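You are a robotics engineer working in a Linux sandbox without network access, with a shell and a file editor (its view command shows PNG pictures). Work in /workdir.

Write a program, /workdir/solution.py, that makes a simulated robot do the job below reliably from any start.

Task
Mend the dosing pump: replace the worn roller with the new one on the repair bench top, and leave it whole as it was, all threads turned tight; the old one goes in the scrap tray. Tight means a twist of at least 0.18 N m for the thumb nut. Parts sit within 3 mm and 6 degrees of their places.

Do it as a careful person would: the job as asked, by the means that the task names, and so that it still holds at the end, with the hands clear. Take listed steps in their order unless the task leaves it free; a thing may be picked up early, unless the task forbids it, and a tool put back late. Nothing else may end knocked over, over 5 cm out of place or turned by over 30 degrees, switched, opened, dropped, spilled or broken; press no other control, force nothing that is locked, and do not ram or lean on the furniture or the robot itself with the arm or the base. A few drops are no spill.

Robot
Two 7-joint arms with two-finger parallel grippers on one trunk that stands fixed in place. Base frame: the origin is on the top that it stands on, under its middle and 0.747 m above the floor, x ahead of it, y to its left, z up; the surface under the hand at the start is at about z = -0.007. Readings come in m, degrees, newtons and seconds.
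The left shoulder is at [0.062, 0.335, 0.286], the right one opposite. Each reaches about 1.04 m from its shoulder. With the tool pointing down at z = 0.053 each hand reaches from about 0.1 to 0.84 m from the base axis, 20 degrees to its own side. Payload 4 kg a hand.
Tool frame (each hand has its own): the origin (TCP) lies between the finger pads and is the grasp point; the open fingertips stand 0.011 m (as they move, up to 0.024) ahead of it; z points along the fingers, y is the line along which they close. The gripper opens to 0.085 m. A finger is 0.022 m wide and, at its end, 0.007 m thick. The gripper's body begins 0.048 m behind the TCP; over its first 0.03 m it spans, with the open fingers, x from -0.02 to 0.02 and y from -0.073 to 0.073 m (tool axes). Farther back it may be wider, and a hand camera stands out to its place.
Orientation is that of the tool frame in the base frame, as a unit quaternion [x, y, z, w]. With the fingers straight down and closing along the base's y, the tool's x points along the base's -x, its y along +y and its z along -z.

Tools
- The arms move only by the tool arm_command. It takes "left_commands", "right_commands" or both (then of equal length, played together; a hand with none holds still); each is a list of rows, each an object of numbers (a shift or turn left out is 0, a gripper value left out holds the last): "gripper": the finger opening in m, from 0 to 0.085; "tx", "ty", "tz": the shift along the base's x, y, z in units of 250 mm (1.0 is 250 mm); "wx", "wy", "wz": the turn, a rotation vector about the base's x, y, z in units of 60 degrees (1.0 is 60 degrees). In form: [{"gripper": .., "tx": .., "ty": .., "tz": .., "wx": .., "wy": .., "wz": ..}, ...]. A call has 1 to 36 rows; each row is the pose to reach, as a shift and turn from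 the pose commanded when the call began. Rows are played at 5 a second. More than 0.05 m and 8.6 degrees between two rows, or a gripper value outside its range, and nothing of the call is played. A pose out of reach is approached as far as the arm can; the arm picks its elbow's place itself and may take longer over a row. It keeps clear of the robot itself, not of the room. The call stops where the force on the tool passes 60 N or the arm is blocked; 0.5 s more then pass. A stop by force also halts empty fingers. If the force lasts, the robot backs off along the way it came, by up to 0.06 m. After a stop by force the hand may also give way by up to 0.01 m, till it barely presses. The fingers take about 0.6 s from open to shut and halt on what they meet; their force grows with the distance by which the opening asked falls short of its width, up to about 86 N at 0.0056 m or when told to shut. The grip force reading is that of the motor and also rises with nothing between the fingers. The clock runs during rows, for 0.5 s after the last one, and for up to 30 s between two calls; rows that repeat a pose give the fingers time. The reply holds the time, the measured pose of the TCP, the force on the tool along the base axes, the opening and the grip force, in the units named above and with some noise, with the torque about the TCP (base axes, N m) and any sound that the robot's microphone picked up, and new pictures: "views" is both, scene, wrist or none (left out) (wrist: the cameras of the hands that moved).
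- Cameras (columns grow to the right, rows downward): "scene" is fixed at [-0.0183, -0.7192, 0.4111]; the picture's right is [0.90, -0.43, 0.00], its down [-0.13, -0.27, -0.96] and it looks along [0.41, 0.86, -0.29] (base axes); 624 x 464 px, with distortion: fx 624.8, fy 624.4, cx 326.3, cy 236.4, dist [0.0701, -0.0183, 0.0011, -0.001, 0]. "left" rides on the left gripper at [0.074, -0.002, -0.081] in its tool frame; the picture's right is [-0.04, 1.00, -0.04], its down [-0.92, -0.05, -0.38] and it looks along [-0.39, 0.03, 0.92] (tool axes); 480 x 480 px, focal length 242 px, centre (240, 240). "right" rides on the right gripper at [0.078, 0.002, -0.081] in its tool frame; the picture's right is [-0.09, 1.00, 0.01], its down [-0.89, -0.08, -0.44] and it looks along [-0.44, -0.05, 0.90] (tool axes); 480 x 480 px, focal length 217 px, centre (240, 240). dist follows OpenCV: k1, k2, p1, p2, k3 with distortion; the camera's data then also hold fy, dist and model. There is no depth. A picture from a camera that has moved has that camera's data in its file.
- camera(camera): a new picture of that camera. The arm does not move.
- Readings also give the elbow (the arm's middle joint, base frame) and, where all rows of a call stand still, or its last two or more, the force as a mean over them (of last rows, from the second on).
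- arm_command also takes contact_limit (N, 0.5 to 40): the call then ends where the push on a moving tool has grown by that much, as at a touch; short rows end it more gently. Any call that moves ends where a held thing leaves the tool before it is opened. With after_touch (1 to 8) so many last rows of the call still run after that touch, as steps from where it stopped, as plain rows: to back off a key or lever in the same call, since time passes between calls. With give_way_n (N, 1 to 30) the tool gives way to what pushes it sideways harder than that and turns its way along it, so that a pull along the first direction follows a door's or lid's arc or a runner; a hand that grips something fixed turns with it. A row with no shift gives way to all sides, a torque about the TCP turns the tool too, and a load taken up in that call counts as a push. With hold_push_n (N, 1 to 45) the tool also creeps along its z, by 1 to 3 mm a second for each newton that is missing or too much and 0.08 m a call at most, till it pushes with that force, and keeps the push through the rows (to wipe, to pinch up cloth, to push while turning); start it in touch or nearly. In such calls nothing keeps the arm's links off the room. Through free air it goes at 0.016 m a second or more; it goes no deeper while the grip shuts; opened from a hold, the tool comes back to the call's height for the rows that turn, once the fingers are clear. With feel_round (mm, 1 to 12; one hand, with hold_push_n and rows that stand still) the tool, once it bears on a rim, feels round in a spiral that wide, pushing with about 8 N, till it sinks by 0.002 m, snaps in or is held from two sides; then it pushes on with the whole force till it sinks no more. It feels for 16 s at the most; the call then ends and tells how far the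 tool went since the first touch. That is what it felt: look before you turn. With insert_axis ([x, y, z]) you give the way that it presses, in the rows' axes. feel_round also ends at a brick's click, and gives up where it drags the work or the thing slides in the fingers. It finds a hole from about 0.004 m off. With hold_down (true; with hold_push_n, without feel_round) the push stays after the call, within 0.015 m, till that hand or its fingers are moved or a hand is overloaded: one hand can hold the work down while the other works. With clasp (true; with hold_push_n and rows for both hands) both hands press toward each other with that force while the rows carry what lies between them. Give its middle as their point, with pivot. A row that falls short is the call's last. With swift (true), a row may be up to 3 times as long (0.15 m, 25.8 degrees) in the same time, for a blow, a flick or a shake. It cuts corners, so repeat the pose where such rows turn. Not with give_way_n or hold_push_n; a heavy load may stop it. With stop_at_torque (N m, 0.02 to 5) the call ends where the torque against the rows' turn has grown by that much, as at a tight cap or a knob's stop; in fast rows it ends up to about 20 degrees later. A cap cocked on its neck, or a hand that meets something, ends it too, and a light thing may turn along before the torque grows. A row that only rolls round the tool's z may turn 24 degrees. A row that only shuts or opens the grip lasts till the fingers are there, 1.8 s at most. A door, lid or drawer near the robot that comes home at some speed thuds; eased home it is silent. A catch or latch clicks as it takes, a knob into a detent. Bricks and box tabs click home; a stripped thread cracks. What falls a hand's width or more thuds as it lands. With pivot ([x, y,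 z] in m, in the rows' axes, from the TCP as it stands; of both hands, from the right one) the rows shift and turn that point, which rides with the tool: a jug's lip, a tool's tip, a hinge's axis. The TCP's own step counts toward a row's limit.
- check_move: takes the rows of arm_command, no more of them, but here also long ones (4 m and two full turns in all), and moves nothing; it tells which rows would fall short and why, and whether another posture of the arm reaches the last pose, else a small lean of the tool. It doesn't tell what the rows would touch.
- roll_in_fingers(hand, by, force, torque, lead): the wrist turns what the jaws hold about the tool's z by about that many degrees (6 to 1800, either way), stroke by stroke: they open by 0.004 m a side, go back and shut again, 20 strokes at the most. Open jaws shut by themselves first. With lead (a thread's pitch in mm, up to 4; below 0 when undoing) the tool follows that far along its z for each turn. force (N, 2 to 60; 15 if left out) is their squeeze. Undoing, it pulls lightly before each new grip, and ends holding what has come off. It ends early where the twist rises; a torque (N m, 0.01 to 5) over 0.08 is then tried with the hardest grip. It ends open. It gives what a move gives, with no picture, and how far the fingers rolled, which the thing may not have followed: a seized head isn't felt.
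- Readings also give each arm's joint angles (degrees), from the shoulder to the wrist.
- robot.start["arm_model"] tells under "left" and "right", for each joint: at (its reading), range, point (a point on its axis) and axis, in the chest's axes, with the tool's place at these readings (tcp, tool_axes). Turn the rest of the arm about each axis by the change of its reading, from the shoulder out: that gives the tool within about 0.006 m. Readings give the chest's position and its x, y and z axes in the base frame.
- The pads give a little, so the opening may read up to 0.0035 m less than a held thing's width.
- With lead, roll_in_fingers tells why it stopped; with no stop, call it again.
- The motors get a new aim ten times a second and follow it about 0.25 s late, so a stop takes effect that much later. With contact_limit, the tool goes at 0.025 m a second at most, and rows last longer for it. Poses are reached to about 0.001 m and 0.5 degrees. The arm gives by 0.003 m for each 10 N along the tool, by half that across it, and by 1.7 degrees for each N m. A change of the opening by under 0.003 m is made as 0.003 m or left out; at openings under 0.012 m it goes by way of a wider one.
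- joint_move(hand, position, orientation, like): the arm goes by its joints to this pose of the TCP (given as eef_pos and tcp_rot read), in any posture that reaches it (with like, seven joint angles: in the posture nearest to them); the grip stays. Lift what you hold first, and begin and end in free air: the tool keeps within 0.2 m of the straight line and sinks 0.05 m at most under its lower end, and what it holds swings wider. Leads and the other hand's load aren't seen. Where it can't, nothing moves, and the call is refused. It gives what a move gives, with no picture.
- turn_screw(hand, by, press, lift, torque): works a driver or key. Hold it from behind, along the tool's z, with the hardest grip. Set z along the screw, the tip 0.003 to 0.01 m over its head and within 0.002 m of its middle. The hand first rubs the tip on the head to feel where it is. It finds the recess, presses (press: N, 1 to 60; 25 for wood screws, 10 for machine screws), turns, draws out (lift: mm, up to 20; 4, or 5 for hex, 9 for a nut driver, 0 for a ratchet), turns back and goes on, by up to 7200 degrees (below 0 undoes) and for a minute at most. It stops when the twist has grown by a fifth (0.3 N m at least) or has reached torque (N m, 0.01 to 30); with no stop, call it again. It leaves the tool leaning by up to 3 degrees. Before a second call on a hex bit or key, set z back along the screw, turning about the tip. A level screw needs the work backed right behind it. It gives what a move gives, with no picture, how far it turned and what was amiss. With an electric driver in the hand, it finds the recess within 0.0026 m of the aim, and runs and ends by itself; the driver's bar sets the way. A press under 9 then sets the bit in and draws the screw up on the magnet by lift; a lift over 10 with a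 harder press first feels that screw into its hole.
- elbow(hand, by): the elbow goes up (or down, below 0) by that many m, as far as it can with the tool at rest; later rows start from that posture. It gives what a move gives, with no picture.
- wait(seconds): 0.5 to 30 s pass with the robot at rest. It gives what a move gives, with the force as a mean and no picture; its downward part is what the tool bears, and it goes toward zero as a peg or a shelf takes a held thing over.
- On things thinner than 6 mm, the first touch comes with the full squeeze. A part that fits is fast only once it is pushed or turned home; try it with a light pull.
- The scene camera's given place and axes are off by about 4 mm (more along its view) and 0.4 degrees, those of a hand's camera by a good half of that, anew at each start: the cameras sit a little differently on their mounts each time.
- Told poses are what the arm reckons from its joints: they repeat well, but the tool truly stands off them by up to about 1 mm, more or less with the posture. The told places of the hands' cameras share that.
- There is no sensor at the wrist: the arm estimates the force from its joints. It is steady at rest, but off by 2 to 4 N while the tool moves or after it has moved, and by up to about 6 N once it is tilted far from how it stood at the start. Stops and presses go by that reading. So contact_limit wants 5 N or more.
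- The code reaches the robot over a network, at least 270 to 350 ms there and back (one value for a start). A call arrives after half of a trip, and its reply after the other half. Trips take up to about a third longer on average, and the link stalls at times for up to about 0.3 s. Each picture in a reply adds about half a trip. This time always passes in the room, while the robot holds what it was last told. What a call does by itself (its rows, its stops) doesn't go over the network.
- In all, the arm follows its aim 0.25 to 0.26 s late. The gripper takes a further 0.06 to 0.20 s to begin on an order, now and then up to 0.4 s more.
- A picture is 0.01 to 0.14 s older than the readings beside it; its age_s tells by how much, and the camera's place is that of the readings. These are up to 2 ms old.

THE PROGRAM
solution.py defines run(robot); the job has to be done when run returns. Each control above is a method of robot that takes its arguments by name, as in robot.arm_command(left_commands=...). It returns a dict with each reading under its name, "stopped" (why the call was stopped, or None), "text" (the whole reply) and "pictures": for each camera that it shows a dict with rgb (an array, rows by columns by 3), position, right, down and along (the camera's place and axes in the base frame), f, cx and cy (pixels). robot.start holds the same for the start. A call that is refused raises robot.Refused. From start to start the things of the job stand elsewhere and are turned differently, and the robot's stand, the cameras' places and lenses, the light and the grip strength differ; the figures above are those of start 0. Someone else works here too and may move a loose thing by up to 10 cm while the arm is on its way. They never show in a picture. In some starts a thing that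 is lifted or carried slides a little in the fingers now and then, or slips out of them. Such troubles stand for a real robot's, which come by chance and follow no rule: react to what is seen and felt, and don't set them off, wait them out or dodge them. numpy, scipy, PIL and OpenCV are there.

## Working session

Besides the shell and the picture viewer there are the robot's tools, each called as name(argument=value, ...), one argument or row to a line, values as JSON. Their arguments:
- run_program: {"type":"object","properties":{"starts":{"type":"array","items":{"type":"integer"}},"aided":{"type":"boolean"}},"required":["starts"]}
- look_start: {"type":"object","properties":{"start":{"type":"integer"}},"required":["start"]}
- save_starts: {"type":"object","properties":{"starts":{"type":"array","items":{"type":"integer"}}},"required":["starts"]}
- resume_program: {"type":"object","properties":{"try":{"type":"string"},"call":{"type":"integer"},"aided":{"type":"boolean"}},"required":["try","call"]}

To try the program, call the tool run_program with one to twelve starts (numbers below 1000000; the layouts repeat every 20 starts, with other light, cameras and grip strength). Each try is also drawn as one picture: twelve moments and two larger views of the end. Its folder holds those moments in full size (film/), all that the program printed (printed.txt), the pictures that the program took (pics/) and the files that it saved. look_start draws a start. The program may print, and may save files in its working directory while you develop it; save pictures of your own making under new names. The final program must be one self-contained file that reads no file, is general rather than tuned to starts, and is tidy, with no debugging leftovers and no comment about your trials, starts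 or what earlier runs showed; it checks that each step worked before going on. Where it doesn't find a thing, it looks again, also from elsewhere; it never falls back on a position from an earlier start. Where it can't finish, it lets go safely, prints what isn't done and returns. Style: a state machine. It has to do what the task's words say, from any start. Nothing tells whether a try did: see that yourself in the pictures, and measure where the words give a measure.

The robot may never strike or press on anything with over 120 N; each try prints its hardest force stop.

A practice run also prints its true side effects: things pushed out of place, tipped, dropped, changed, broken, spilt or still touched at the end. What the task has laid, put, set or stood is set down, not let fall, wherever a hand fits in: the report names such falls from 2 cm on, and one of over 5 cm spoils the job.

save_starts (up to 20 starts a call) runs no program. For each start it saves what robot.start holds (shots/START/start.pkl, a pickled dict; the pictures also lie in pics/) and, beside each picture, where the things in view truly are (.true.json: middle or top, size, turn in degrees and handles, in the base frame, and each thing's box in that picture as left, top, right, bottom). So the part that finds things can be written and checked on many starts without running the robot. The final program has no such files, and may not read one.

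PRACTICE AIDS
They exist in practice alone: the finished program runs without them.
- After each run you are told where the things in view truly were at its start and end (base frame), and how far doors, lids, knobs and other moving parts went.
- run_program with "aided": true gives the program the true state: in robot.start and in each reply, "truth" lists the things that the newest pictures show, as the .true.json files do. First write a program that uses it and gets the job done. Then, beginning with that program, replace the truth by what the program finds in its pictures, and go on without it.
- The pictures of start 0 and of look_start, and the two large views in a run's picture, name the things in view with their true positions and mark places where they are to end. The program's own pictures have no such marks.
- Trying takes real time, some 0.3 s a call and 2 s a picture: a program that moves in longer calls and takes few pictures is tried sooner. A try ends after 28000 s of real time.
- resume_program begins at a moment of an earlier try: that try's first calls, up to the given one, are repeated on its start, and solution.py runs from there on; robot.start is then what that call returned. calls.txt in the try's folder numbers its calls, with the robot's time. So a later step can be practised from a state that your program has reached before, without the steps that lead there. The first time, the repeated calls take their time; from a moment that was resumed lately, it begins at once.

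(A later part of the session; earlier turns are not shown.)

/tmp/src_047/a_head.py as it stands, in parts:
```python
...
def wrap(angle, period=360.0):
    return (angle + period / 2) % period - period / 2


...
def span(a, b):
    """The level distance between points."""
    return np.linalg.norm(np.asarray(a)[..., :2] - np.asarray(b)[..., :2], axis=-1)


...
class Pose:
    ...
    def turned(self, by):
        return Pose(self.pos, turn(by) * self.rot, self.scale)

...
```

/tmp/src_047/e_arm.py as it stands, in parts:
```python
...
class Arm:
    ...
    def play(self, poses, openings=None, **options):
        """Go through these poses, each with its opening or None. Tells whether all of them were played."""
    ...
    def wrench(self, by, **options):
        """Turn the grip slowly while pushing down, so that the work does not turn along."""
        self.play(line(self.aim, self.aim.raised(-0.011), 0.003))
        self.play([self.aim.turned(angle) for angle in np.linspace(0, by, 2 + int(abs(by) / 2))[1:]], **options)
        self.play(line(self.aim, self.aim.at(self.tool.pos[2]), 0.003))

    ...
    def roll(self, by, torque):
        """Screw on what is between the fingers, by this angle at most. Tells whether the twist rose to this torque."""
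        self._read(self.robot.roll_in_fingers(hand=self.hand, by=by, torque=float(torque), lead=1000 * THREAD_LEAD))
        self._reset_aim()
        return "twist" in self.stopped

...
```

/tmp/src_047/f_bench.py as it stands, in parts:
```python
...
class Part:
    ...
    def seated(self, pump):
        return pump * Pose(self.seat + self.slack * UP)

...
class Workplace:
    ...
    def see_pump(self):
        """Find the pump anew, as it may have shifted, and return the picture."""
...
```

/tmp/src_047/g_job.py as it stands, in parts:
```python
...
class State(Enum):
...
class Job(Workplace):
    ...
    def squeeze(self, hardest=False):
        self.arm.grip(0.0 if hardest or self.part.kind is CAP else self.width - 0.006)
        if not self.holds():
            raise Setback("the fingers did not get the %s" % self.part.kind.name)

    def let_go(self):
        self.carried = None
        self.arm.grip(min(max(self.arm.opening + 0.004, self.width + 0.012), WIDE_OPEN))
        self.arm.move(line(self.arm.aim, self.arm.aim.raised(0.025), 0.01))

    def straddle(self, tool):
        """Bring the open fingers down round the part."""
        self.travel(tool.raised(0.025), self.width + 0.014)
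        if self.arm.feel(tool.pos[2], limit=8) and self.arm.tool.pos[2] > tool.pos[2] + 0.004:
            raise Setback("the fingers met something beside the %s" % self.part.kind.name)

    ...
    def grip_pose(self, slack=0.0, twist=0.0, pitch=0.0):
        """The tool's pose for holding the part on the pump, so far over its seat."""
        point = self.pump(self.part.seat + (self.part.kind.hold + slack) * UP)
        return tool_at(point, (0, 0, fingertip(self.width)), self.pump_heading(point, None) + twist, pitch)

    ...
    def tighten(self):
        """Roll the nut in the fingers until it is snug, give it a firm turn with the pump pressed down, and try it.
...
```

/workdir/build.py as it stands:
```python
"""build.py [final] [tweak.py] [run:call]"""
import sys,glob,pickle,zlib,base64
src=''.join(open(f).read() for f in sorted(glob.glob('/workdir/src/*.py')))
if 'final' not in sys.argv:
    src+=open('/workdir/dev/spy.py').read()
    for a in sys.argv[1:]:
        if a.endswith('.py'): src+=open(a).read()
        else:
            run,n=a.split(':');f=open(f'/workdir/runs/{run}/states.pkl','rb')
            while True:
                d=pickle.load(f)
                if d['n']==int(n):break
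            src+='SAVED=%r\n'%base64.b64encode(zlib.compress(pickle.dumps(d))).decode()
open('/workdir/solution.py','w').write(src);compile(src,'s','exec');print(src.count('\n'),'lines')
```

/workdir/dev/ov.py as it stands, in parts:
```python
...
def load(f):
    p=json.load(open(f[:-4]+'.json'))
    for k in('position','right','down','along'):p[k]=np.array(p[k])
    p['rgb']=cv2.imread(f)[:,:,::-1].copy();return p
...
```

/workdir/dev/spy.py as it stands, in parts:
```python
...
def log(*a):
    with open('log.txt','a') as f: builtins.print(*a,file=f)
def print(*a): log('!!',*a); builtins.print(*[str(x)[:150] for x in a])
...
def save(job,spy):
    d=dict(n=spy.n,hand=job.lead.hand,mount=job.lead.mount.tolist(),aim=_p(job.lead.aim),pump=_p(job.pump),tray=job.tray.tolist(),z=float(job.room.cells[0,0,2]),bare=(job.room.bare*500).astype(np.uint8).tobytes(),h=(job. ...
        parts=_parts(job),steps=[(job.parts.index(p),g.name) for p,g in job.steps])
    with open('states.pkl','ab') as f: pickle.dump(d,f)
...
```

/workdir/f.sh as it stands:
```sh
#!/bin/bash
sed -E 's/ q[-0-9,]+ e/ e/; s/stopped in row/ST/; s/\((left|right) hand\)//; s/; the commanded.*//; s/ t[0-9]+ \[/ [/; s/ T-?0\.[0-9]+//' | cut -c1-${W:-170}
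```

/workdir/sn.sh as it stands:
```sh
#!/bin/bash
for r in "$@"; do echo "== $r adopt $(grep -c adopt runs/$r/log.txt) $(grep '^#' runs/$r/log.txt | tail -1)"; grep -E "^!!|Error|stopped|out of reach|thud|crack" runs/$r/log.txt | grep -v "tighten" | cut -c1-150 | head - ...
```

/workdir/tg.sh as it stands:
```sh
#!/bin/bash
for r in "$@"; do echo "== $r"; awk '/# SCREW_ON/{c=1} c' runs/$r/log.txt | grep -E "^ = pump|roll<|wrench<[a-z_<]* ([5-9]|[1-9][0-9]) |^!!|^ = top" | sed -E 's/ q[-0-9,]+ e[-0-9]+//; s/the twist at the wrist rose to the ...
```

```bash
cd /workdir; N=8 ./sn.sh $(ls runs | grep ^047_); for r in $(ls runs | grep ^047_); do echo "$r: $(grep -E 'wrench<tighten [0-9]+ ' runs/$r/log.txt | awk '$3>4' | grep -oE 'T-?[0-9.]+' | tr '\n' ' ') | $(grep -E 'roll<tighten' runs/$r/log.txt | sed -E 's/.*(the twist at).*rolled: ([0-9.]+).*/R\2/; s/.*rolled: ([0-9.]+).*/n\1/' | tr '\n' ' ')"; done
```

```text
== 047_start146 adopt 2 # WITHDRAW thumb nut call 408 real 1730
!! PICK_UP: the fingers did not get the shaft cap
!! The pump is mended and the worn roller is scrapped.
== 047_start147 adopt 2 # WITHDRAW thumb nut call 426 real 1815
  210 travel<fit 12 t684 [507.3 194.5 83.5] h-17.5 p-0 w12.9 g0 F[2 -2 -1] T0.04 q-2,41,-28,99,25,47,-21 e9 stopped in row 5 (left hand): the held thi
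!! FIT: the left arm stopped on its way: stopped in row 5 (left hand): the held thing left the tool; the commanded pose is now the measured one
!! The pump is mended and the worn roller is scrapped.
== 047_start148 adopt 3 # WITHDRAW thumb nut call 390 real 1606
!! The pump is mended and the worn roller is scrapped.
== 047_start149 adopt 2 # WITHDRAW thumb nut call 436 real 1921
  231 feel_round<work_in<fit 5 t752 [554.9 25.5 117.2] h-30.3 p0 w20.4 g45 F[-2 2 -0] T0.14 q19,49,-26,72,22,64,-16 e7 stopped in row 5 (left hand): i
!! The pump is mended and the worn roller is scrapped.
== 047_start150 adopt 2 # WITHDRAW thumb nut call 368 real 1549
!! The pump is mended and the worn roller is scrapped.
== 047_start151 adopt 4 # WITHDRAW thumb nut call 408 real 1788
  175 go_back<hold_down 36 t613 [533.7 78.7 90.3] h-53.9 p-40 w69.2 g0 F[1 -1 0] T0.18 q23,63,0,57,-40,77,-61 e-12 stopped in row 4 (right hand): the 
!! The pump is mended and the worn roller is scrapped.
== 047_start152 adopt 3 # WITHDRAW thumb nut call 440 real 1781
!! PICK_UP: the fingers did not get the thumb nut
!! SET_DOWN: the thumb nut takes another grip to be stood up
!! The pump is mended and the worn roller is scrapped.
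== 047_start153 adopt 3 # WITHDRAW thumb nut call 381 real 1613
!! The pump is mended and the worn roller is scrapped.
== 047_start154 adopt 2 # WITHDRAW thumb nut call 375 real 1784
!! The pump is mended and the worn roller is scrapped.
== 047_start155 adopt 2 # WITHDRAW thumb nut call 371 real 1511
!! The pump is mended and the worn roller is scrapped.
== 047_start156 adopt 2 # WITHDRAW cover call 409 real 1872
  198 feel_round<work_in<fit 5 t670 [417.9 -120.6 91.6] h97.0 p0 w18.7 g50 F[-1 0 3] T-0.08 q19,32,-16,110,13,40,54 e-5 stopped in row 5 (right hand):
!! The pump is mended and the worn roller is scrapped.
== 047_start157 adopt 2 # WITHDRAW thumb nut call 407 real 1766
  165 bear_down<hold_down 3 t608 [517.2 2.9 86.0] h46.2 p-40 w73.2 g0 F[-0 -1 3] T-0.11 q17,60,-1,64,-35,80,-50 e12 stopped in row 1 (left hand): the 
  173 go_back<hold_down 36 t622 [519.1 1.5 85.1] h45.6 p-40 w71.9 g0 F[-2 -2 -2] T0.01 q16,60,-1,64,-35,78,-49 e12 stopped in row 5 (left hand): the h
!! The pump is mended and the worn roller is scrapped.
047_start146: T0.87 T-53 T0.67 T-170 T-0.12 T-16  | R441.0 R0.0 R612.0 R0.0 R582.0 R0.0 
047_start147: T0.17 T114 T0.02 T-92 T0.03 T-99 T0.08 T-100 T0.29 T116  | R451.0 R1.0 R431.0 n12.0 R0.0 n12.0 R0.0 R1.0 R453.0 R1.0 
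047_start148: T0.21 T150 T-0.13 T57 T0.33 T-94 T-0.12 T-112  | R290.0 R0.0 R292.0 R0.0 R463.0 n12.0 R0.0 R0.0 
047_start149: T0.25 T-163 T0.13 T-33 T0.11 T-54 T-0.01 T-64 T-0.39 T-73 T0.58 T-24  | R590.0 R1.0 R431.0 n12.0 R0.0 n12.0 R0.0 n12.0 R0.0 R0.0 R600.0 R1.0 
047_start150: T0.54 T-129 T0.85 T166 T0.63 T171  | R454.0 R1.0 R439.0 R1.0 R457.0 R1.0 
047_start151: T-0.18 T40 T0.24 T25 T0.38 T-61  | R525.0 R0.0 R535.0 R1.0 R550.0 R1.0 
047_start152: T0.40 T17 T-0.11 T-83 T0.47 T-60  | R460.0 R1.0 R460.0 R1.0 R443.0 R0.0 
047_start153: T0.47 T108 T0.10 T1 T0.49 T-123  | R643.0 R0.0 R483.0 R1.0 R472.0 R0.0 
047_start154: T0.30 T168 T0.46 T-91 T-0.26 T175  | R490.0 R1.0 R509.0 R0.0 R505.0 R0.0 
047_start155: T0.35 T-12 T0.09 T-58 T0.37 T-49  | R423.0 R1.0 R422.0 R0.0 R431.0 R0.0 
047_start156: T0.34 T43 T0.11 T92 T0.32 T-52  | R503.0 R1.0 R494.0 n12.0 R493.0 R1.0 
047_start157: T0.20 T-162 T0.32 T109 T0.43 T111  | R290.0 R0.0 R463.0 R1.0 R283.0 R0.0 
```

```bash
cd /workdir && N=40 ./tg.sh 047_start147 047_start149 047_start156 047_start146| grep -v "= top" | cut -c1-160; sed -n '/ 159 /,/ 176 /p' runs/047_start157/log.txt | ./f.sh | head -24
```

```text
== 047_start147
  310 roll<tighten 0 [550.7 25.5 125.4] h-52.9 p-0 w35.1 g0 F[1 -1 1] T-0.08 ROSE NUT130 PUMP-170 fingers rolled: 451.0 strokes: 5
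  314 wrench<tighten 17 [550.6 24.8 123.0] h-64.0 p0 w23.8 g42 F[-2 2 13] T0.17  NUT114 PUMP-170
  316 roll<tighten 0 [550.5 25.0 122.9] h-71.6 p-0 w35.1 g0 F[1 -1 1] T-0.01 ROSE NUT110 PUMP-170 fingers rolled: 1.0 strokes: 2
 = pump [502.9 -13.6 -4.4] y-170.58
 = pump [502.9 -13.8 -4.4] y-170.40
  347 roll<tighten 0 [445.1 7.8 124.9] h-175.0 p0 w35.1 g0 F[2 -2 0] T-0.09 ROSE NUT-74 PUMP-170 fingers rolled: 431.0 strokes: 4
  351 wrench<tighten 17 [446.7 6.0 123.5] h-71.8 p0 w23.0 g42 F[-3 0 16] T0.02  NUT-92 PUMP-170
  353 roll<tighten 0 [446.3 6.0 123.4] h-84.1 p0 w35.1 g0 F[2 -1 1] T-0.12  NUT-103 PUMP-170 fingers rolled: 12.0 strokes: 1
 = pump [502.9 -13.7 -4.4] y-170.54
  360 roll<tighten 0 [446.6 8.1 124.8] h43.7 p-0 w35.1 g0 F[1 -1 -1] T-0.06 ROSE NUT-99 PUMP-170 fingers rolled: 0.0 strokes: 2
  364 wrench<tighten 6 [446.1 7.3 124.2] h-50.9 p0 w23.8 g42 F[-2 3 17] T0.03  NUT-99 PUMP-170
  366 roll<tighten 0 [446.0 7.3 124.1] h-63.1 p0 w35.1 g0 F[0 -0 1] T-0.08  NUT-104 PUMP-170 fingers rolled: 12.0 strokes: 1
 = pump [502.9 -14.0 -4.4] y-170.40
  373 roll<tighten 0 [445.5 7.5 124.6] h43.3 p-0 w35.1 g0 F[-1 1 -1] T-0.02 ROSE NUT-100 PUMP-170 fingers rolled: 0.0 strokes: 2
  377 wrench<tighten 6 [446.5 6.2 123.9] h-50.7 p0 w23.8 g42 F[-4 2 18] T0.08  NUT-100 PUMP-170
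  379 roll<tighten 0 [446.4 6.3 123.8] h-51.2 p0 w35.1 g0 F[0 -0 2] T-0.10 ROSE NUT-96 PUMP-170 fingers rolled: 1.0 strokes: 2
 = pump [502.7 -14.0 -4.4] y-170.26
 = pump [502.8 -14.4 -4.4] y-170.26
  410 roll<tighten 0 [513.2 -73.3 125.6] h-55.2 p-1 w35.1 g0 F[1 -2 1] T-0.12 ROSE NUT141 PUMP-170 fingers rolled: 453.0 strokes: 5
  414 wrench<tighten 17 [513.7 -74.6 124.1] h-74.0 p1 w23.8 g42 F[-3 0 14] T0.29  NUT116 PUMP-170
  416 roll<tighten 0 [513.6 -74.4 123.9] h-74.4 p0 w35.1 g0 F[1 -0 1] T-0.13 ROSE NUT120 PUMP-170 fingers rolled: 1.0 strokes: 2
 = pump [503.0 -14.2 -4.4] y-170.22
 = pump [503.1 -14.2 -2.0] y-170.18
!! The pump is mended and the worn roller is scrapped.
== 047_start149
  311 roll<tighten 0 [615.7 46.8 127.4] h-127.7 p-0 w36.0 g0 F[-1 -1 -1] T0.08 ROSE NUT-132 PUMP169 fingers rolled: 590.0 strokes: 5
  315 wrench<tighten 17 [615.3 46.6 128.3] h-59.1 p0 w24.8 g77 F[-9 2 17] T0.25  NUT-163 PUMP169
  317 roll<tighten 0 [615.4 46.4 128.2] h-60.5 p-0 w35.5 g0 F[-3 -1 -2] T0.01 ROSE NUT-166 PUMP169 fingers rolled: 1.0 strokes: 2
 = pump [554.7 25.6 -5.9] y168.76
 = pump [555.0 25.6 -5.9] y168.72
  346 roll<tighten 0 [507.2 67.9 128.3] h-144.7 p0 w36.4 g0 F[-2 -0 -1] T0.06 ROSE NUT-2 PUMP169 fingers rolled: 431.0 strokes: 4
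  350 wrench<tighten 17 [507.2 67.8 127.9] h-62.3 p0 w24.8 g77 F[-10 3 21] T0.13  NUT-33 PUMP169
  352 roll<tighten 0 [507.5 68.1 127.1] h-74.6 p0 w35.5 g0 F[-3 0 -1] T0.12  NUT-44 PUMP169 fingers rolled: 12.0 strokes: 1
 = pump [554.9 25.6 -5.9] y168.62
  359 roll<tighten 0 [506.1 67.6 127.4] h53.2 p-0 w35.5 g0 F[-2 0 -1] T0.05 ROSE NUT-45 PUMP169 fingers rolled: 0.0 strokes: 2
  363 wrench<tighten 6 [507.5 67.1 127.8] h-40.9 p0 w24.8 g77 F[-9 3 19] T0.11  NUT-54 PUMP169
  365 roll<tighten 0 [508.1 67.3 127.4] h-49.5 p-0 w35.5 g0 F[-1 -0 -2] T0.09  NUT-63 PUMP169 fingers rolled: 12.0 strokes: 2
 = pump [554.3 26.9 -5.9] y168.41
  372 roll<tighten 0 [506.3 69.2 127.3] h52.8 p0 w36.0 g0 F[-3 0 -3] T0.25 ROSE NUT-63 PUMP168 fingers rolled: 0.0 strokes: 2
  376 wrench<tighten 6 [506.8 69.3 127.9] h-32.4 p0 w24.8 g77 F[-0 1 -1] T-0.01 stopped in row 3 
  378 roll<tighten 0 [506.9 69.0 127.5] h-46.5 p-1 w36.0 g0 F[-2 0 -0] T0.04  NUT-74 PUMP167 fingers rolled: 12.0 strokes: 1
 = pump [553.6 27.2 -5.9] y166.93
  385 roll<tighten 0 [505.6 70.0 127.6] h54.0 p-0 w36.0 g0 F[-2 -1 0] T0.26 ROSE NUT-73 PUMP165 fingers rolled: 0.0 strokes: 2
  389 wrench<tighten 6 [507.8 70.7 128.3] h-31.5 p0 w24.5 g77 F[-2 -1 -2] T-0.39 stopped in row 3 
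  391 roll<tighten 0 [507.8 71.0 127.5] h-31.9 p1 w36.0 g0 F[-3 -0 -2] T0.19 ROSE NUT-72 PUMP163 fingers rolled: 0.0 strokes: 2
 = pump [550.6 26.0 -5.9] y163.13
 = pump [550.2 25.9 -5.9] y163.01
  420 roll<tighten 0 [531.9 -35.0 129.1] h-137.5 p-1 w36.0 g0 F[-2 -2 -3] T0.13 ROSE NUT6 PUMP163 fingers rolled: 600.0 strokes: 5
  424 wrench<tighten 17 [531.7 -34.9 127.7] h-69.8 p0 w24.8 g77 F[-5 4 16] T0.58  NUT-24 PUMP163
  426 roll<tighten 0 [531.0 -35.6 126.8] h-70.9 p-0 w36.0 g0 F[-3 1 -4] T0.13 ROSE NUT-23 PUMP162 fingers rolled: 1.0 strokes: 2
 = pump [549.7 25.2 -5.9] y162.38
 = pump [549.8 25.3 -4.8] y162.42
!! The pump is mended and the worn roller is scrapped.
== 047_start156
  295 roll<tighten 0 [364.0 -128.1 120.4] h-29.7 p0 w34.7 g0 F[-1 -0 1] T-0.12 ROSE NUT73 PUMP4 fingers rolled: 503.0 strokes: 5
  299 wrench<tighten 17 [364.6 -129.8 120.1] h2.9 p0 w23.9 g64 F[-8 -1 28] T0.34  NUT43 PUMP5
  301 roll<tighten 0 [364.2 -130.0 119.9] h-1.0 p0 w35.3 g0 F[-0 -0 2] T-0.15 ROSE NUT38 PUMP5 fingers rolled: 1.0 strokes: 2
 = pump [414.4 -95.6 -9.1] y4.61
 = pump [414.3 -95.4 -9.1] y4.84
  333 roll<tighten 0 [469.7 -120.3 121.0] h-33.8 p-0 w34.7 g0 F[0 1 2] T-0.15 ROSE NUT122 PUMP5 fingers rolled: 494.0 strokes: 5
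  337 wrench<tighten 17 [470.2 -121.3 120.1] h-3.8 p0 w23.6 g64 F[-7 -0 26] T0.11  NUT92 PUMP5
  339 roll<tighten 0 [469.9 -121.5 120.2] h-22.1 p-0 w35.3 g0 F[-0 -1 0] T-0.13  NUT89 PUMP-10 fingers rolled: 12.0 strokes: 2
 = pump [422.6 -82.1 -9.1] y-10.72
 = pump [414.4 -94.1 -9.1] y3.89
 = pump [414.4 -94.2 -9.1] y3.69
  385 roll<tighten 0 [410.4 -32.6 120.4] h-22.8 p-0 w34.7 g0 F[-1 0 2] T-0.15 ROSE NUT-24 PUMP4 fingers rolled: 493.0 strokes: 5
  389 wrench<tighten 17 [411.4 -32.7 119.9] h9.8 p0 w23.6 g64 F[-4 -4 22] T0.32  NUT-52 PUMP3
  391 roll<tighten 0 [411.5 -33.6 119.8] h6.2 p-0 w35.3 g0 F[-1 -0 1] T-0.18 ROSE NUT-50 PUMP-2 fingers rolled: 1.0 strokes: 2
 = pump [408.4 -94.3 -9.1] y-2.77
 = pump [413.5 -94.0 -9.1] y2.88
 = pump [413.3 -94.0 -10.6] y2.87
!! The pump is mended and the worn roller is scrapped.
== 047_start146
  310 roll<tighten 0 [587.8 53.1 137.3] h-40.2 p0 w39.3 g0 F[-1 0 -1] T-0.21 ROSE NUT-26 PUMP-172 fingers rolled: 441.0 strokes: 5
  314 wrench<tighten 17 [587.8 53.3 136.5] h-58.6 p0 w26.4 g56 F[-5 1 13] T0.87  NUT-53 PUMP-173
  316 roll<tighten 0 [586.6 52.8 136.4] h-63.8 p0 w38.8 g0 F[-0 -0 -1] T-0.15 ROSE NUT-54 PUMP-179 fingers rolled: 0.0 strokes: 2
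 = pump [527.9 17.2 -4.9] y-179.88
 = pump [530.5 11.6 -4.9] y-173.60
 = pump [530.7 11.7 -4.9] y-173.57
  356 roll<tighten 0 [468.8 39.9 137.0] h-152.7 p0 w38.8 g0 F[-1 -1 -1] T-0.05 ROSE NUT-139 PUMP-174 fingers rolled: 612.0 strokes: 5
  360 wrench<tighten 17 [468.1 38.5 136.7] h-67.2 p-0 w26.4 g56 F[-6 4 15] T0.67  NUT-170 PUMP-173
  362 roll<tighten 0 [468.3 39.0 136.4] h-67.4 p-0 w38.8 g0 F[-2 -2 1] T-0.15 ROSE NUT-171 PUMP-175 fingers rolled: 0.0 strokes: 2
 = pump [530.0 9.6 -4.9] y-175.84
 = pump [530.1 9.8 -4.9] y-175.78
  392 roll<tighten 0 [535.3 -58.3 137.4] h-154.3 p-0 w38.8 g0 F[-2 -1 1] T0.11 ROSE NUT8 PUMP-176 fingers rolled: 582.0 strokes: 5
  396 wrench<tighten 17 [535.5 -58.4 136.9] h-65.9 p0 w26.4 g57 F[-2 -1 1] T-0.12 stopped in row 15 
  398 roll<tighten 0 [535.6 -58.7 136.5] h-65.5 p0 w38.8 g0 F[-2 -1 1] T0.03 ROSE NUT-16 PUMP-176 fingers rolled: 0.0 strokes: 2
 = pump [529.8 9.4 -4.9] y-176.33
 = pump [529.9 9.5 -0.9] y-176.16
!! The pump is mended and the worn roller is scrapped.
  159 grip<hold_down 1 [199.2 650.5 399.9] h150.1 p-0 w74.4 g0 F[-1 0 -0] e-2 
  160 go_in<hold_down 36 [533.7 21.7 127.7] h45.7 p-40 w74.4 g0 F[-1 0 -1] e11 
  161 go_in<hold_down 2 [515.7 3.6 100.3] h45.8 p-40 w74.4 g0 F[-2 0 1] e12 
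  162 feel<touch<hold_down 1 [516.2 3.4 94.5] h45.8 p-40 w74.4 g0 F[-2 -2 3] e12 
  163 feel<touch<hold_down 12 [516.0 3.4 85.8] h45.5 p-40 w74.1 g0 F[2 1 1] e12 TOUCH12
  164 bear_down<hold_down 4 [515.1 1.3 83.3] h45.5 p-40 w82.2 g0 F[-5 0 14] e12 
  165 bear_down<hold_down 3 [517.2 2.9 86.0] h46.2 p-40 w73.2 g0 F[-0 -1 3] e12 ST 1 : the held thing left the tool
  166 bear_down<hold_down 4 [517.4 2.0 85.1] h46.0 p-40 w74.7 g6 F[-1 2 19] e12 
  167 bear_down<hold_down 3 [517.2 -2.1 80.8] h45.4 p-41 w82.8 g0 F[-3 -4 17] e13 
  168 bear_down<hold_down 3 [520.8 -3.3 80.8] h43.3 p-40 w76.3 g15 F[1 0 31] e12 
  169 bear_down<hold_down 2 [521.1 -3.5 80.6] h43.1 p-40 w76.3 g15 F[2 1 38] e12 
  170 pull<hold_down 2 [493.9 -16.6 132.4] h36.5 p30 w18.0 g42 F[-1 2 -9] e25 
  171 pull<hold_down 2 [494.0 -16.5 132.5] h36.6 p30 w18.0 g42 F[-1 1 -18] e25 
  172 pull<hold_down 2 [493.1 -16.8 139.6] h36.6 p31 w17.7 g42 F[-1 2 3] e25  heard: pop
  173 go_back<hold_down 36 [519.1 1.5 85.1] h45.6 p-40 w71.9 g0 F[-2 -2 -2] e12 ST 5 : the held thing left the tool
  174 go_back<hold_down 36 [251.7 644.4 344.0] h141.2 p-4 w74.7 g0 F[1 0 -0] e-2 
  175 go_back<hold_down 4 [199.6 649.6 399.0] h150.2 p-0 w74.7 g0 F[-1 -0 0] e-1 
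  176 raise_elbow<hold_down 0 [493.3 -17.1 139.8] h36.5 p31 w17.7 g42 F[-2 2 -0] e6 
```

```bash
cd /workdir && grep "# NEXT_STEP" runs/047_start147/log.txt | tail -1; cat > dev/x.py <<'EOF'
def tweak(job,spy):
    def exp():
        arm=job.arm
        for nut in job.nuts:
            job.part=nut
            job.see_pump()
            job.straddle(job.grip_pose(0,-20))
            job.squeeze(hardest=True)
            out=[]
            def rd():
                o=spy.wait(seconds=0.5)
                nn=[x for x in spy.truth if x['name']=='thumb nut' and span(x['centre'],arm.tool.pos)<0.02];pp=[x for x in spy.truth if x['name']=='pump body']
                out.append('%.0f/%.0f:%.2f'%(arm.tool.yaw,wrap(nn[0]['yaw']-pp[0]['yaw']),o[arm.hand+'_torque'][2]))
            rd()
            for k in range(22):
                arm.play([arm.aim.turned(1.5),arm.aim.turned(3)])
                rd()
            builtins.print(' '.join(out))
            job.let_go()
        return State.END
    job.next_step=exp
EOF
N=$(grep "# NEXT_STEP" runs/047_start147/log.txt | tail -1 | sed -E 's/.*call ([0-9]+).*/\1/'); echo $N; python3 build.py dev/x.py 047_start147:$N
```

```text
# NEXT_STEP thumb nut call 420 real 1809
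420
1794 lines
```

resume_program(
  try="047_start147",
  call=420,
  aided=true,
)

```text
start 147: the program ran to its end; ended at 1614 s after 156 calls; force stops 0; side effects: none; picture: runs/048_start147/film.png
truly, at the start (base frame, m): roller middle [0.352, 0.06, 0.008], turned -128.0 degrees; roller middle [0.485, -0.025, 0.071], turned -170.0 degrees; roller middle [0.527, -0.018, 0.071], turned -170.0 degrees; rotor plate middle [0.503, -0.003, 0.091], turned -170.0 degrees; pump cover middle [0.506, -0.02, 0.093], turned -170.0 degrees; shaft cap middle [0.504, -0.009, 0.107], turned -170.0 degrees; thumb nut middle [0.514, -0.069, 0.092], turned -170.0 degrees; thumb nut middle [0.551, 0.03, 0.092], turned -170.0 degrees; thumb nut middle [0.447, 0.012, 0.093], turned -27.0 degrees; worn roller middle [0.5, 0.015, 0.071], turned -170.0 degrees; head scrap top [0.695, 0.062, 0.0], turned -169.0 degrees; leaflet middle [0.395, -0.279, 0.122], turned -170.0 degrees; pump body middle [0.504, -0.008, 0.052], turned -170.0 degrees; scrap tray middle [0.695, 0.062, 0.01], turned -169.0 degrees
truly, at the end (base frame, m): roller middle [0.498, 0.011, 0.071], turned -164.0 degrees; roller middle [0.483, -0.029, 0.071], turned -171.0 degrees; roller middle [0.526, -0.021, 0.071], turned -169.0 degrees; rotor plate middle [0.501, -0.007, 0.091], turned -169.0 degrees; pump cover middle [0.505, -0.025, 0.093], turned -170.0 degrees; shaft cap middle [0.502, -0.013, 0.107], turned -170.0 degrees; thumb nut middle [0.513, -0.073, 0.092], turned 15.0 degrees; thumb nut middle [0.549, 0.026, 0.092], turned 2.0 degrees; thumb nut middle [0.445, 0.008, 0.092], turned 156.0 degrees; worn roller middle [0.699, 0.061, 0.012], turned -113.0 degrees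; head scrap top [0.695, 0.062, 0.0], turned -169.0 degrees; pump body middle [0.502, -0.012, 0.052], turned -170.0 degrees; scrap tray middle [0.695, 0.062, 0.01], turned -169.0 degrees; leaflet middle [0.395, -0.279, 0.122], turned -170.0 degrees; brass piston middle [0.247, -0.83, 0.02], turned -3.0 degrees
-62/120:0.12 -59/123:-0.25 -56/126:0.02 -53/129:-0.07 -50/131:-0.20 -47/134:0.04 -44/137:-0.04 -41/140:-0.24 -38/143:-0.13 -35/146:-0.16 -32/149:-0.11 -29/152:-0.10 -26/155:-0.09 -23/158:-0.12 -20/161:-0.13 -17/164:-0.11 -14/167:-0.07 -11/170:-0.11 -8/173:-0.01 -5/176:-0.21 -2/179:-0.13 1/-178:-0.08 4/-175:-0.17
-61/-96:-0.20 -58/-94:0.05 -55/-91:0.11 -52/-88:-0.12 -49/-86:-0.09 -46/-83:-0.10 -42/-80:-0.01 -39/-77:0.10 -37/-75:-0.04 -34/-72:-0.15 -30/-69:-0.09 -28/-66:-0.16 -24/-63:-0.13 -22/-61:-0.14 -19/-58:-0.13 -15/-54:0.04 -12/-51:-0.11 -9/-48:0.04 -7/-46:-0.07 -4/-43:0.04 -1/-40:-0.13 3/-37:0.03 5/-34:0.00
-52/111:-0.02 -50/111:0.06 -47/113:-0.02 -44/116:-0.08 -41/119:0.09 -38/121:-0.07 -35/124:-0.24 -32/127:-0.23 -28/130:0.08 -26/133:-0.01 -22/136:0.08 -20/139:-0.05 -16/142:-0.22 -13/145:-0.19 -10/148:-0.13 -7/151:-0.04 -4/154:-0.11 -1/157:-0.12 2/160:-0.15 5/163:-0.09 8/166:-0.11 11/169:-0.16 14/172:-0.03
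Not done: the thumb nut is not on the pump
```

```bash
cd /workdir && cat > dev/x.py <<'EOF'
def tweak(job,spy):
    def exp():
        arm=job.arm
        for nut in job.nuts:
            job.part=nut
            job.see_pump()
            job.straddle(job.grip_pose(nut.slack,-20))
            job.squeeze(hardest=True)
            out=[]
            def rd():
                o=spy.wait(seconds=0.5)
                nn=[x for x in spy.truth if x['name']=='thumb nut' and span(x['centre'],arm.tool.pos)<0.02];pp=[x for x in spy.truth if x['name']=='pump body']
                out.append((arm.aim.yaw,arm.tool.yaw,wrap(nn[0]['yaw']-pp[0]['yaw']),pp[0]['yaw'],o[arm.hand+'_torque'][2]))
            rd()
            for k in range(70):
                arm.play([arm.aim.turned(0.8)])
                rd()
            a=np.array(out);np.save('nut%d.npy'%job.nuts.index(nut),a)
            builtins.print(a[0,2],' '.join('%.0f/%.0f:%.2f'%(wrap(b[:,2]-a[0,2]).mean(),wrap(b[:,3]-a[0,3]).mean(),b[:,4].mean()) for b in a[1:].reshape(-1,7,5)))
            job.let_go()
        return State.END
    job.next_step=exp
EOF
N=$(grep "# NEXT_STEP" runs/047_start147/log.txt | head -1 | sed -E 's/.*call ([0-9]+).*/\1/'); echo $N; python3 build.py dev/x.py 047_start147:$N
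```

```text
33
1795 lines
```

resume_program(
  try="047_start147",
  call=33,
  aided=true,
)

```text
start 147: the program ran to its end; ended at 617 s after 444 calls; force stops 0; side effects: none; picture: runs/049_start147/film.png
truly, at the start (base frame, m): roller middle [0.352, 0.06, 0.008], turned -128.0 degrees; roller middle [0.485, -0.025, 0.071], turned -170.0 degrees; roller middle [0.527, -0.018, 0.071], turned -170.0 degrees; rotor plate middle [0.503, -0.003, 0.091], turned -170.0 degrees; pump cover middle [0.506, -0.02, 0.093], turned -170.0 degrees; shaft cap middle [0.504, -0.009, 0.107], turned -170.0 degrees; thumb nut middle [0.514, -0.069, 0.092], turned -170.0 degrees; thumb nut middle [0.551, 0.03, 0.092], turned -170.0 degrees; thumb nut middle [0.447, 0.012, 0.093], turned -27.0 degrees; worn roller middle [0.5, 0.015, 0.071], turned -170.0 degrees; head scrap top [0.695, 0.062, 0.0], turned -169.0 degrees; leaflet middle [0.395, -0.279, 0.122], turned -170.0 degrees; pump body middle [0.504, -0.008, 0.052], turned -170.0 degrees; scrap tray middle [0.695, 0.062, 0.01], turned -169.0 degrees
truly, at the end (base frame, m): roller middle [0.352, 0.06, 0.008], turned -128.0 degrees; roller middle [0.485, -0.025, 0.071], turned -170.0 degrees; roller middle [0.527, -0.018, 0.071], turned -170.0 degrees; rotor plate middle [0.503, -0.003, 0.091], turned -170.0 degrees; pump cover middle [0.505, -0.021, 0.093], turned -171.0 degrees; shaft cap middle [0.504, -0.009, 0.107], turned -170.0 degrees; thumb nut middle [0.514, -0.07, 0.092], turned -112.0 degrees; thumb nut middle [0.551, 0.03, 0.092], turned -118.0 degrees; thumb nut middle [0.446, 0.012, 0.093], turned 29.0 degrees; worn roller middle [0.499, 0.015, 0.071], turned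 -170.0 degrees; head scrap top [0.695, 0.062, 0.0], turned -169.0 degrees; pump body middle [0.503, -0.008, 0.052], turned -170.0 degrees; scrap tray middle [0.695, 0.062, 0.01], turned -169.0 degrees; leaflet middle [0.395, -0.279, 0.122], turned -170.0 degrees; brass piston middle [0.247, -0.83, 0.02], turned -3.0 degrees
1.0 2/1:0.03 9/1:0.03 15/1:-0.04 20/1:-0.03 26/1:-0.05 32/1:-0.09 38/1:-0.06 43/1:-0.07 49/1:-0.00 55/1:-0.01
144.0 3/0:-0.02 8/0:0.04 14/0:-0.01 20/0:0.01 25/0:0.05 31/0:0.02 36/0:0.00 42/0:-0.04 48/0:-0.01 53/0:-0.04
1.0 1/1:-0.06 6/1:-0.05 11/1:-0.06 17/1:-0.03 22/1:-0.05 27/1:-0.00 33/1:-0.04 38/1:-0.10 43/1:0.01 49/1:0.05
Not done: the new roller is not upright on the bench; the thumb nut is not upright on the bench; the thumb nut is not upright on the bench; the thumb
```

```bash
cd /workdir && cat > dev/x.py <<'EOF'
def tweak(job,spy):
    def exp():
        arm=job.arm
        for nut in job.nuts:
            job.part=nut;spy.n=0
            job.see_pump()
            job.straddle(job.grip_pose(nut.slack,-20))
            job.squeeze(hardest=True)
            out=[]
            def rd(rep):
                o=spy.wait(seconds=0.5)
                nn=[x for x in spy.truth if x['name']=='thumb nut' and span(x['centre'],arm.tool.pos)<0.02];pp=[x for x in spy.truth if x['name']=='pump body']
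                out.append((arm.aim.yaw,arm.tool.yaw,wrap(nn[0]['yaw']-pp[0]['yaw']),pp[0]['yaw'],o[arm.hand+'_torque'][2],rep))
            rd(-1)
            for rep in range(3):
                back=50-wrap(out[-1][2]-out[0][2])
                arm.play([arm.aim.turned(a) for a in np.linspace(0,back,20)])
                for k in range(60):
                    arm.play([arm.aim.turned(-1.0)])
                    rd(rep)
                    if wrap(out[-1][2]-out[0][2])<-3: break
            np.save('nut%d.npy'%job.nuts.index(nut),np.array(out))
            job.let_go()
        return State.END
    job.next_step=exp
EOF
python3 build.py dev/x.py 047_start147:420
```

```text
1798 lines
```

resume_program(
  try="047_start147",
  call=420,
  aided=true,
)

```text
start 147: the program ran to its end; ended at 2636 s after 999 calls; force stops 0; side effects: none; picture: runs/050_start147/film.png
truly, at the start (base frame, m): roller middle [0.352, 0.06, 0.008], turned -128.0 degrees; roller middle [0.485, -0.025, 0.071], turned -170.0 degrees; roller middle [0.527, -0.018, 0.071], turned -170.0 degrees; rotor plate middle [0.503, -0.003, 0.091], turned -170.0 degrees; pump cover middle [0.506, -0.02, 0.093], turned -170.0 degrees; shaft cap middle [0.504, -0.009, 0.107], turned -170.0 degrees; thumb nut middle [0.514, -0.069, 0.092], turned -170.0 degrees; thumb nut middle [0.551, 0.03, 0.092], turned -170.0 degrees; thumb nut middle [0.447, 0.012, 0.093], turned -27.0 degrees; worn roller middle [0.5, 0.015, 0.071], turned -170.0 degrees; head scrap top [0.695, 0.062, 0.0], turned -169.0 degrees; leaflet middle [0.395, -0.279, 0.122], turned -170.0 degrees; pump body middle [0.504, -0.008, 0.052], turned -170.0 degrees; scrap tray middle [0.695, 0.062,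 0.01], turned -169.0 degrees
truly, at the end (base frame, m): roller middle [0.498, 0.011, 0.071], turned -165.0 degrees; roller middle [0.482, -0.029, 0.071], turned -172.0 degrees; roller middle [0.525, -0.022, 0.071], turned -170.0 degrees; rotor plate middle [0.501, -0.007, 0.091], turned -169.0 degrees; pump cover middle [0.504, -0.026, 0.093], turned -171.0 degrees; shaft cap middle [0.502, -0.014, 0.107], turned -171.0 degrees; thumb nut middle [0.512, -0.074, 0.092], turned -54.0 degrees; thumb nut middle [0.549, 0.025, 0.092], turned -62.0 degrees; thumb nut middle [0.445, 0.008, 0.092], turned 90.0 degrees; worn roller middle [0.699, 0.061, 0.012], turned -113.0 degrees; head scrap top [0.695, 0.062, 0.0], turned -169.0 degrees; pump body middle [0.502, -0.012, 0.052], turned -171.0 degrees; scrap tray middle [0.695, 0.062, 0.01], turned -169.0 degrees; leaflet middle [0.395, -0.279, 0.122], turned -170.0 degrees; brass piston middle [0.247, -0.83, 0.02], turned -3.0 degrees
Not done: the thumb nut is not on the pump
```

```bash
cd /workdir && python3 - <<'EOF'
import numpy as np
w=lambda a:(a+180)%360-180
for i in range(3):
    a=np.load(f'runs/050_start147/nut{i}.npy');d=w(a[1:,2]-a[0,2]);T=a[1:,4]
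    print(a[0,2],' '.join('%d:%.2f(%d)'%(lo+2,T[(d>=lo)&(d<lo+5)].mean(),((d>=lo)&(d<lo+5)).sum()) for lo in range(43,-8,-5) if ((d>=lo)&(d<lo+5)).any()))
    # lag of nut behind the tool (pad wind-up / slip)
    for rep in range(3):
        b=a[a[:,5]==rep];lag=w(b[:,2]-b[:,1]+b[:,3]);lag=w(lag-lag[3]);dd=w(b[:,2]-a[0,2])
        print('   lag',' '.join('%d:%.1f'%(x,y) for x,y in zip(dd[::5],lag[::5])))
EOF
```

```text
120.0 45:-0.11(13) 40:-0.10(15) 35:-0.10(14) 30:-0.12(15) 25:-0.09(16) 20:-0.10(14) 15:-0.14(15) 10:-0.05(16) 5:-0.05(17) 0:0.05(19) -5:-0.00(10)
   lag 48:-0.8 44:-0.0 39:-0.0 33:-0.7 28:-0.9 24:0.2 19:0.1 14:-0.1 9:-0.0 5:0.8 0:0.6 -3:1.7
   lag 46:0.1 41:-0.0 36:-0.0 31:0.3 26:0.1 21:0.3 16:-0.1 11:-0.1 7:0.8 2:0.6 -2:1.6
   lag 46:-0.2 41:-0.0 36:-0.2 31:-0.4 26:-0.3 21:-0.3 15:-0.4 10:-0.5 6:0.7 1:0.3 -3:1.3
-95.0 45:-0.06(14) 40:-0.08(16) 35:-0.07(14) 30:-0.05(15) 25:-0.05(14) 20:-0.06(14) 15:-0.06(15) 10:-0.04(14) 5:-0.10(15) 0:-0.02(18) -5:-0.01(7)
   lag 48:0.4 43:0.1 38:0.6 33:0.3 28:0.4 23:0.4 17:-0.5 12:-0.9 6:-2.0 1:-2.1 -4:-2.1
   lag 46:0.2 41:0.1 36:0.2 31:0.0 26:0.1 20:-0.7 15:-1.0 10:-0.8 5:-1.1 1:-0.3 -3:0.9
   lag 47:-0.8 42:-0.9 38:0.0 32:-0.9 27:-0.8 22:-0.6 17:-0.8 12:-0.8 7:-0.9 3:-0.0 -2:-0.0
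113.0 45:-0.06(7) 40:-0.07(15) 35:-0.03(15) 30:-0.01(15) 25:-0.06(16) 20:-0.03(16) 15:-0.02(15) 10:-0.05(17) 5:0.05(18) 0:0.08(18) -5:0.12(8)
   lag 45:0.1 40:0.1 34:-0.6 30:0.1 25:0.1 19:-0.8 14:-0.8 10:-0.0 5:-0.0 1:0.8 -3:1.9
   lag 44:0.1 39:0.1 34:0.1 29:0.1 24:-0.0 20:1.2 15:0.9 10:0.7 6:1.6 2:2.5 -2:3.9
   lag 44:0.1 39:-0.0 34:-0.1 29:0.2 24:0.3 20:1.0 15:1.0 10:0.7 6:1.7 2:2.8 -2:3.7
```

```bash
cd /workdir && cat > dev/x.py <<'EOF'
def tweak(job,spy):
    def exp():
        arm=job.arm
        for nut in job.nuts:
            job.part=nut;spy.n=0
            job.see_pump()
            job.straddle(job.grip_pose(nut.slack,0))
            job.squeeze(hardest=True)
            out=[]
            def rd(rep):
                o=spy.wait(seconds=0.5)
                nn=[x for x in spy.truth if x['name']=='thumb nut' and span(x['centre'],arm.tool.pos)<0.02];pp=[x for x in spy.truth if x['name']=='pump body']
                out.append((arm.aim.yaw,arm.tool.yaw,wrap(nn[0]['yaw']-pp[0]['yaw']),pp[0]['yaw'],o[arm.hand+'_torque'][2],rep))
                return nn[0]
            builtins.print(rd(-1))
            if abs(out[0][2])<10:
              for rep in range(2):
                arm.play([arm.aim.turned(a) for a in np.linspace(0,45-out[-1][2],20)])
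                for k in range(100):
                    arm.play([arm.aim.turned(-1.0)]);rd(2*rep)
                    if out[-1][2]<-40 or abs(wrap(out[-1][3]-out[0][3]))>4+4*rep: break
                for k in range(100):
                    arm.play([arm.aim.turned(1.0)]);rd(2*rep+1)
                    if out[-1][2]>40: break
              np.save('nut%d.npy'%job.nuts.index(nut),np.array(out))
            builtins.print(arm.heard)
            job.let_go()
        return State.END
    job.next_step=exp
EOF
N=$(grep "# NEXT_STEP" runs/047_start149/log.txt | head -1 | sed -E 's/.*call ([0-9]+).*/\1/'); echo $N; python3 build.py dev/x.py 047_start149:$N
```

```text
33
1802 lines
```

resume_program(
  try="047_start149",
  call=33,
  aided=true,
)

```text
start 149: the program ran to its end; ended at 1885 s after 1454 calls; force stops 0; side effects: none; picture: runs/051_start149/film.png
truly, at the start (base frame, m): roller middle [0.465, -0.151, 0.007], turned 72.0 degrees; roller middle [0.531, 0.018, 0.073], turned 169.0 degrees; roller middle [0.575, 0.009, 0.073], turned 169.0 degrees; rotor plate middle [0.557, 0.033, 0.094], turned 169.0 degrees; pump cover middle [0.553, 0.015, 0.095], turned 169.0 degrees; shaft cap middle [0.555, 0.027, 0.11], turned 169.0 degrees; thumb nut middle [0.543, -0.036, 0.094], turned 169.0 degrees; thumb nut middle [0.616, 0.047, 0.095], turned 33.0 degrees; thumb nut middle [0.508, 0.068, 0.094], turned 169.0 degrees; worn roller middle [0.56, 0.052, 0.073], turned 169.0 degrees; head scrap top [0.749, -0.069, -0.002], turned 160.0 degrees; leaflet middle [0.532, -0.307, 0.132], turned -177.0 degrees; pump body middle [0.556, 0.028, 0.053], turned 169.0 degrees; scrap tray middle [0.749, -0.069, 0.009], turned 160.0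 degrees
truly, at the end (base frame, m): roller middle [0.465, -0.151, 0.007], turned 72.0 degrees; roller middle [0.535, 0.016, 0.073], turned 167.0 degrees; roller middle [0.578, 0.006, 0.073], turned 166.0 degrees; rotor plate middle [0.561, 0.03, 0.094], turned 166.0 degrees; pump cover middle [0.556, 0.013, 0.095], turned 166.0 degrees; shaft cap middle [0.56, 0.024, 0.11], turned 166.0 degrees; thumb nut middle [0.544, -0.038, 0.094], turned -152.0 degrees; thumb nut middle [0.621, 0.042, 0.095], turned 30.0 degrees; thumb nut middle [0.514, 0.068, 0.094], turned -153.0 degrees; worn roller middle [0.565, 0.049, 0.073], turned 167.0 degrees; head scrap top [0.749, -0.069, -0.002], turned 160.0 degrees; pump body middle [0.56, 0.026, 0.053], turned 166.0 degrees; scrap tray middle [0.749, -0.069, 0.009], turned 160.0 degrees; leaflet middle [0.532, -0.307, 0.132], turned -177.0 degrees; brass piston middle [0.274, -0.839, 0.016], turned -3.0 degrees
{'name': 'thumb nut', 'centre': [0.543, -0.036, 0.094], 'size': [0.025, 0.025, 0.042], 'yaw': 169.0, 'tilt': 0, 'foot_top_z': [0.073, 0.115]}

{'name': 'thumb nut', 'centre': [0.514, 0.069, 0.094], 'size': [0.025, 0.025, 0.042], 'yaw': 167.0, 'tilt': 0, 'foot_top_z': [0.073, 0.115]}

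{'name': 'thumb nut', 'centre': [0.621, 0.042, 0.095], 'size': [0.025, 0.025, 0.042], 'yaw': 30.0, 'tilt': 0, 'foot_top_z': [0.074, 0.116]}

Not done: the new roller is not upright on the bench; the thumb nut is not upright on the bench; the thumb nut is not upright on the bench; the thumb
```

```bash
cd /workdir && python3 - <<'EOF'
import numpy as np
w=lambda a:(a+180)%360-180
for i in range(2):
    a=np.load(f'runs/051_start149/nut{i}.npy')[1:]
    for way in (0,1):
        b=a[a[:,5]%2==way];d=b[:,2];T=b[:,4]
        print(i,'tighten' if way==0 else 'loosen ',' '.join('%d:%.2f'%(lo+2,T[(d>=lo)&(d<lo+5)].mean()) for lo in range(38,-48,-5) if ((d>=lo)&(d<lo+5)).any()))
        L=w(b[:,1]-b[:,0])
        print('    arm give',' '.join('%d:%.2f'%(lo+2,L[(d>=lo)&(d<lo+5)].mean()) for lo in range(38,-48,-5) if ((d>=lo)&(d<lo+5)).any()))
        L=w(b[:,2]+b[:,3]-b[:,1]);L=w(L-w(a[5,2]+a[5,3]-a[5,1]))
        print('    pad give',' '.join('%d:%.1f'%(lo+2,L[(d>=lo)&(d<lo+5)].mean()) for lo in range(38,-48,-5) if ((d>=lo)&(d<lo+5)).any()))
EOF
```

```text
0 tighten 40:0.08 35:0.10 30:0.17 25:0.18 20:0.16 15:0.18 10:0.14 5:0.14 0:0.09 -5:0.12 -10:0.17 -15:0.27 -20:0.14 -25:0.27 -30:0.23 -35:0.20 -40:0.27
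    arm give 40:0.03 35:0.11 30:0.09 25:0.14 20:0.16 15:0.18 10:0.11 5:0.10 0:0.08 -5:0.13 -10:0.16 -15:0.29 -20:0.47 -25:0.70 -30:0.62 -35:0.65 -40:0.67
    pad give 40:3.6 35:3.5 30:3.5 25:3.3 20:4.0 15:4.0 10:4.0 5:4.0 0:4.1 -5:4.7 -10:5.5 -15:6.2 -20:6.8 -25:7.4 -30:8.4 -35:9.5 -40:9.9
0 loosen  40:0.06 35:0.06 30:0.12 25:0.11 20:0.04 15:0.13 10:0.13 5:0.14 0:0.12 -5:0.10 -10:0.15 -15:0.18 -20:0.11 -25:-0.00 -30:0.00 -35:0.05 -40:0.03
    arm give 40:-0.14 35:-0.11 30:-0.14 25:-0.16 20:-0.10 15:-0.17 10:-0.05 5:-0.03 0:-0.06 -5:-0.05 -10:0.01 -15:-0.17 -20:-0.56 -25:-0.67 -30:-0.75 -35:-0.73 -40:-0.60
    pad give 40:7.3 35:7.4 30:7.4 25:7.4 20:7.5 15:7.3 10:7.2 5:7.6 0:7.6 -5:6.3 -10:6.2 -15:6.3 -20:6.3 -25:6.3 -30:6.9 -35:7.9 -40:9.5
1 tighten 40:0.16 35:0.11 30:0.10 25:0.15 20:0.11 15:0.13 10:0.14 5:0.11 0:0.08 -5:0.13 -10:0.14 -15:0.10 -20:0.08 -25:0.18 -30:0.30 -35:0.16 -40:0.13
    arm give 40:0.28 35:0.32 30:0.32 25:0.26 20:0.20 15:0.17 10:0.19 5:0.18 0:0.41 -5:0.43 -10:0.45 -15:0.43 -20:0.43 -25:0.61 -30:0.56 -35:0.51 -40:0.58
    pad give 40:-3.0 35:-3.2 30:-3.2 25:-3.1 20:-3.0 15:-3.4 10:-3.2 5:-3.1 0:-3.8 -5:-3.8 -10:-3.7 -15:-3.4 -20:-3.8 -25:-3.9 -30:-4.4 -35:-4.2 -40:-4.3
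1 loosen  40:0.08 35:0.11 30:0.08 25:0.05 20:0.03 15:0.05 10:0.04 5:0.10 0:0.07 -5:0.09 -10:0.09 -15:0.16 -20:0.27 -25:0.22 -30:0.22 -35:-0.06 -40:0.28
    arm give 40:-0.10 35:0.05 30:-0.06 25:-0.02 20:-0.06 15:-0.08 10:-0.11 5:-0.10 0:-0.12 -5:-0.24 -10:-0.00 -15:-0.10 -20:-0.16 -25:-0.27 -30:-0.21 -35:-0.20 -40:-0.23
    pad give 40:-5.7 35:-5.9 30:-5.8 25:-5.8 20:-5.8 15:-5.7 10:-5.7 5:-5.7 0:-5.7 -5:-5.6 -10:-5.8 -15:-5.7 -20:-5.7 -25:-5.6 -30:-5.0 -35:-4.8 -40:-4.3
```

```bash
cd /workdir && cat > dev/x.py <<'EOF'
def tweak(job,spy):
    def exp():
        arm=job.arm
        def rd():
            nn=[x for x in spy.truth if x['name']=='thumb nut' and span(x['centre'],arm.tool.pos)<0.02];pp=[x for x in spy.truth if x['name']=='pump body']
            return wrap(nn[0]['yaw']-pp[0]['yaw']),pp[0]['yaw']
        def loosen(to):
            job.let_go();job.see_pump()
            job.straddle(job.grip_pose(0,-40))
            job.squeeze(hardest=True)
            arm.wrench(max(15-rd()[0],4))
            arm.play([arm.aim.turned(a) for a in np.linspace(0,to-rd()[0],20)])
        done=0
        for nut in job.nuts:
            job.part=nut;spy.n=0
            job.see_pump()
            job.straddle(job.grip_pose(nut.slack,0))
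            if abs(rd()[0])<4 and done<2:
                done+=1;nut.slack=0.0
                out=[]
                for X in (0.12,0.18,0.18,0.25,0.25,0.35,0.5):
                    loosen(45);p=rd()[1]
                    ok=arm.play([arm.aim.turned(-2.5*k) for k in range(1,37)],stop_at_torque=X)
                    out.append('%.2f>%s%.0f/%.0f'%(X,'n' if ok else '',rd()[0],wrap(rd()[1]-p)))
                builtins.print('stop',*out);out=[]
                for X in (0.06,0.06,0.18,0.18,0.25,0.35):
                    loosen(120);p=rd()[1]
                    ok=arm.roll(170,X)
                    out.append('%.2f>%s%.0f/%.0f'%(X,'' if ok else 'n',rd()[0],wrap(rd()[1]-p)))
                builtins.print('roll',*out);out=[]
                for k in range(3):
                    loosen(120);p=rd()[1]
                    job.tighten();spy.truth
                    nn=[x for x in spy.truth if x['name']=='thumb nut' and span(x['centre'],nut.seated(job.pump).pos)<0.02];pp=[x for x in spy.truth if x['name']=='pump body']
                    out.append('%.0f/%.0f'%(wrap(nn[0]['yaw']-pp[0]['yaw']),wrap(pp[0]['yaw']-p)))
                    job.straddle(job.grip_pose(0,0))
                builtins.print('mine',*out,arm.heard)
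            job.let_go()
        job.steps=[]
        return State.END
    job.next_step=exp
def print(*a): log('!!',*a)
EOF
python3 build.py dev/x.py
```

```text
1814 lines
```

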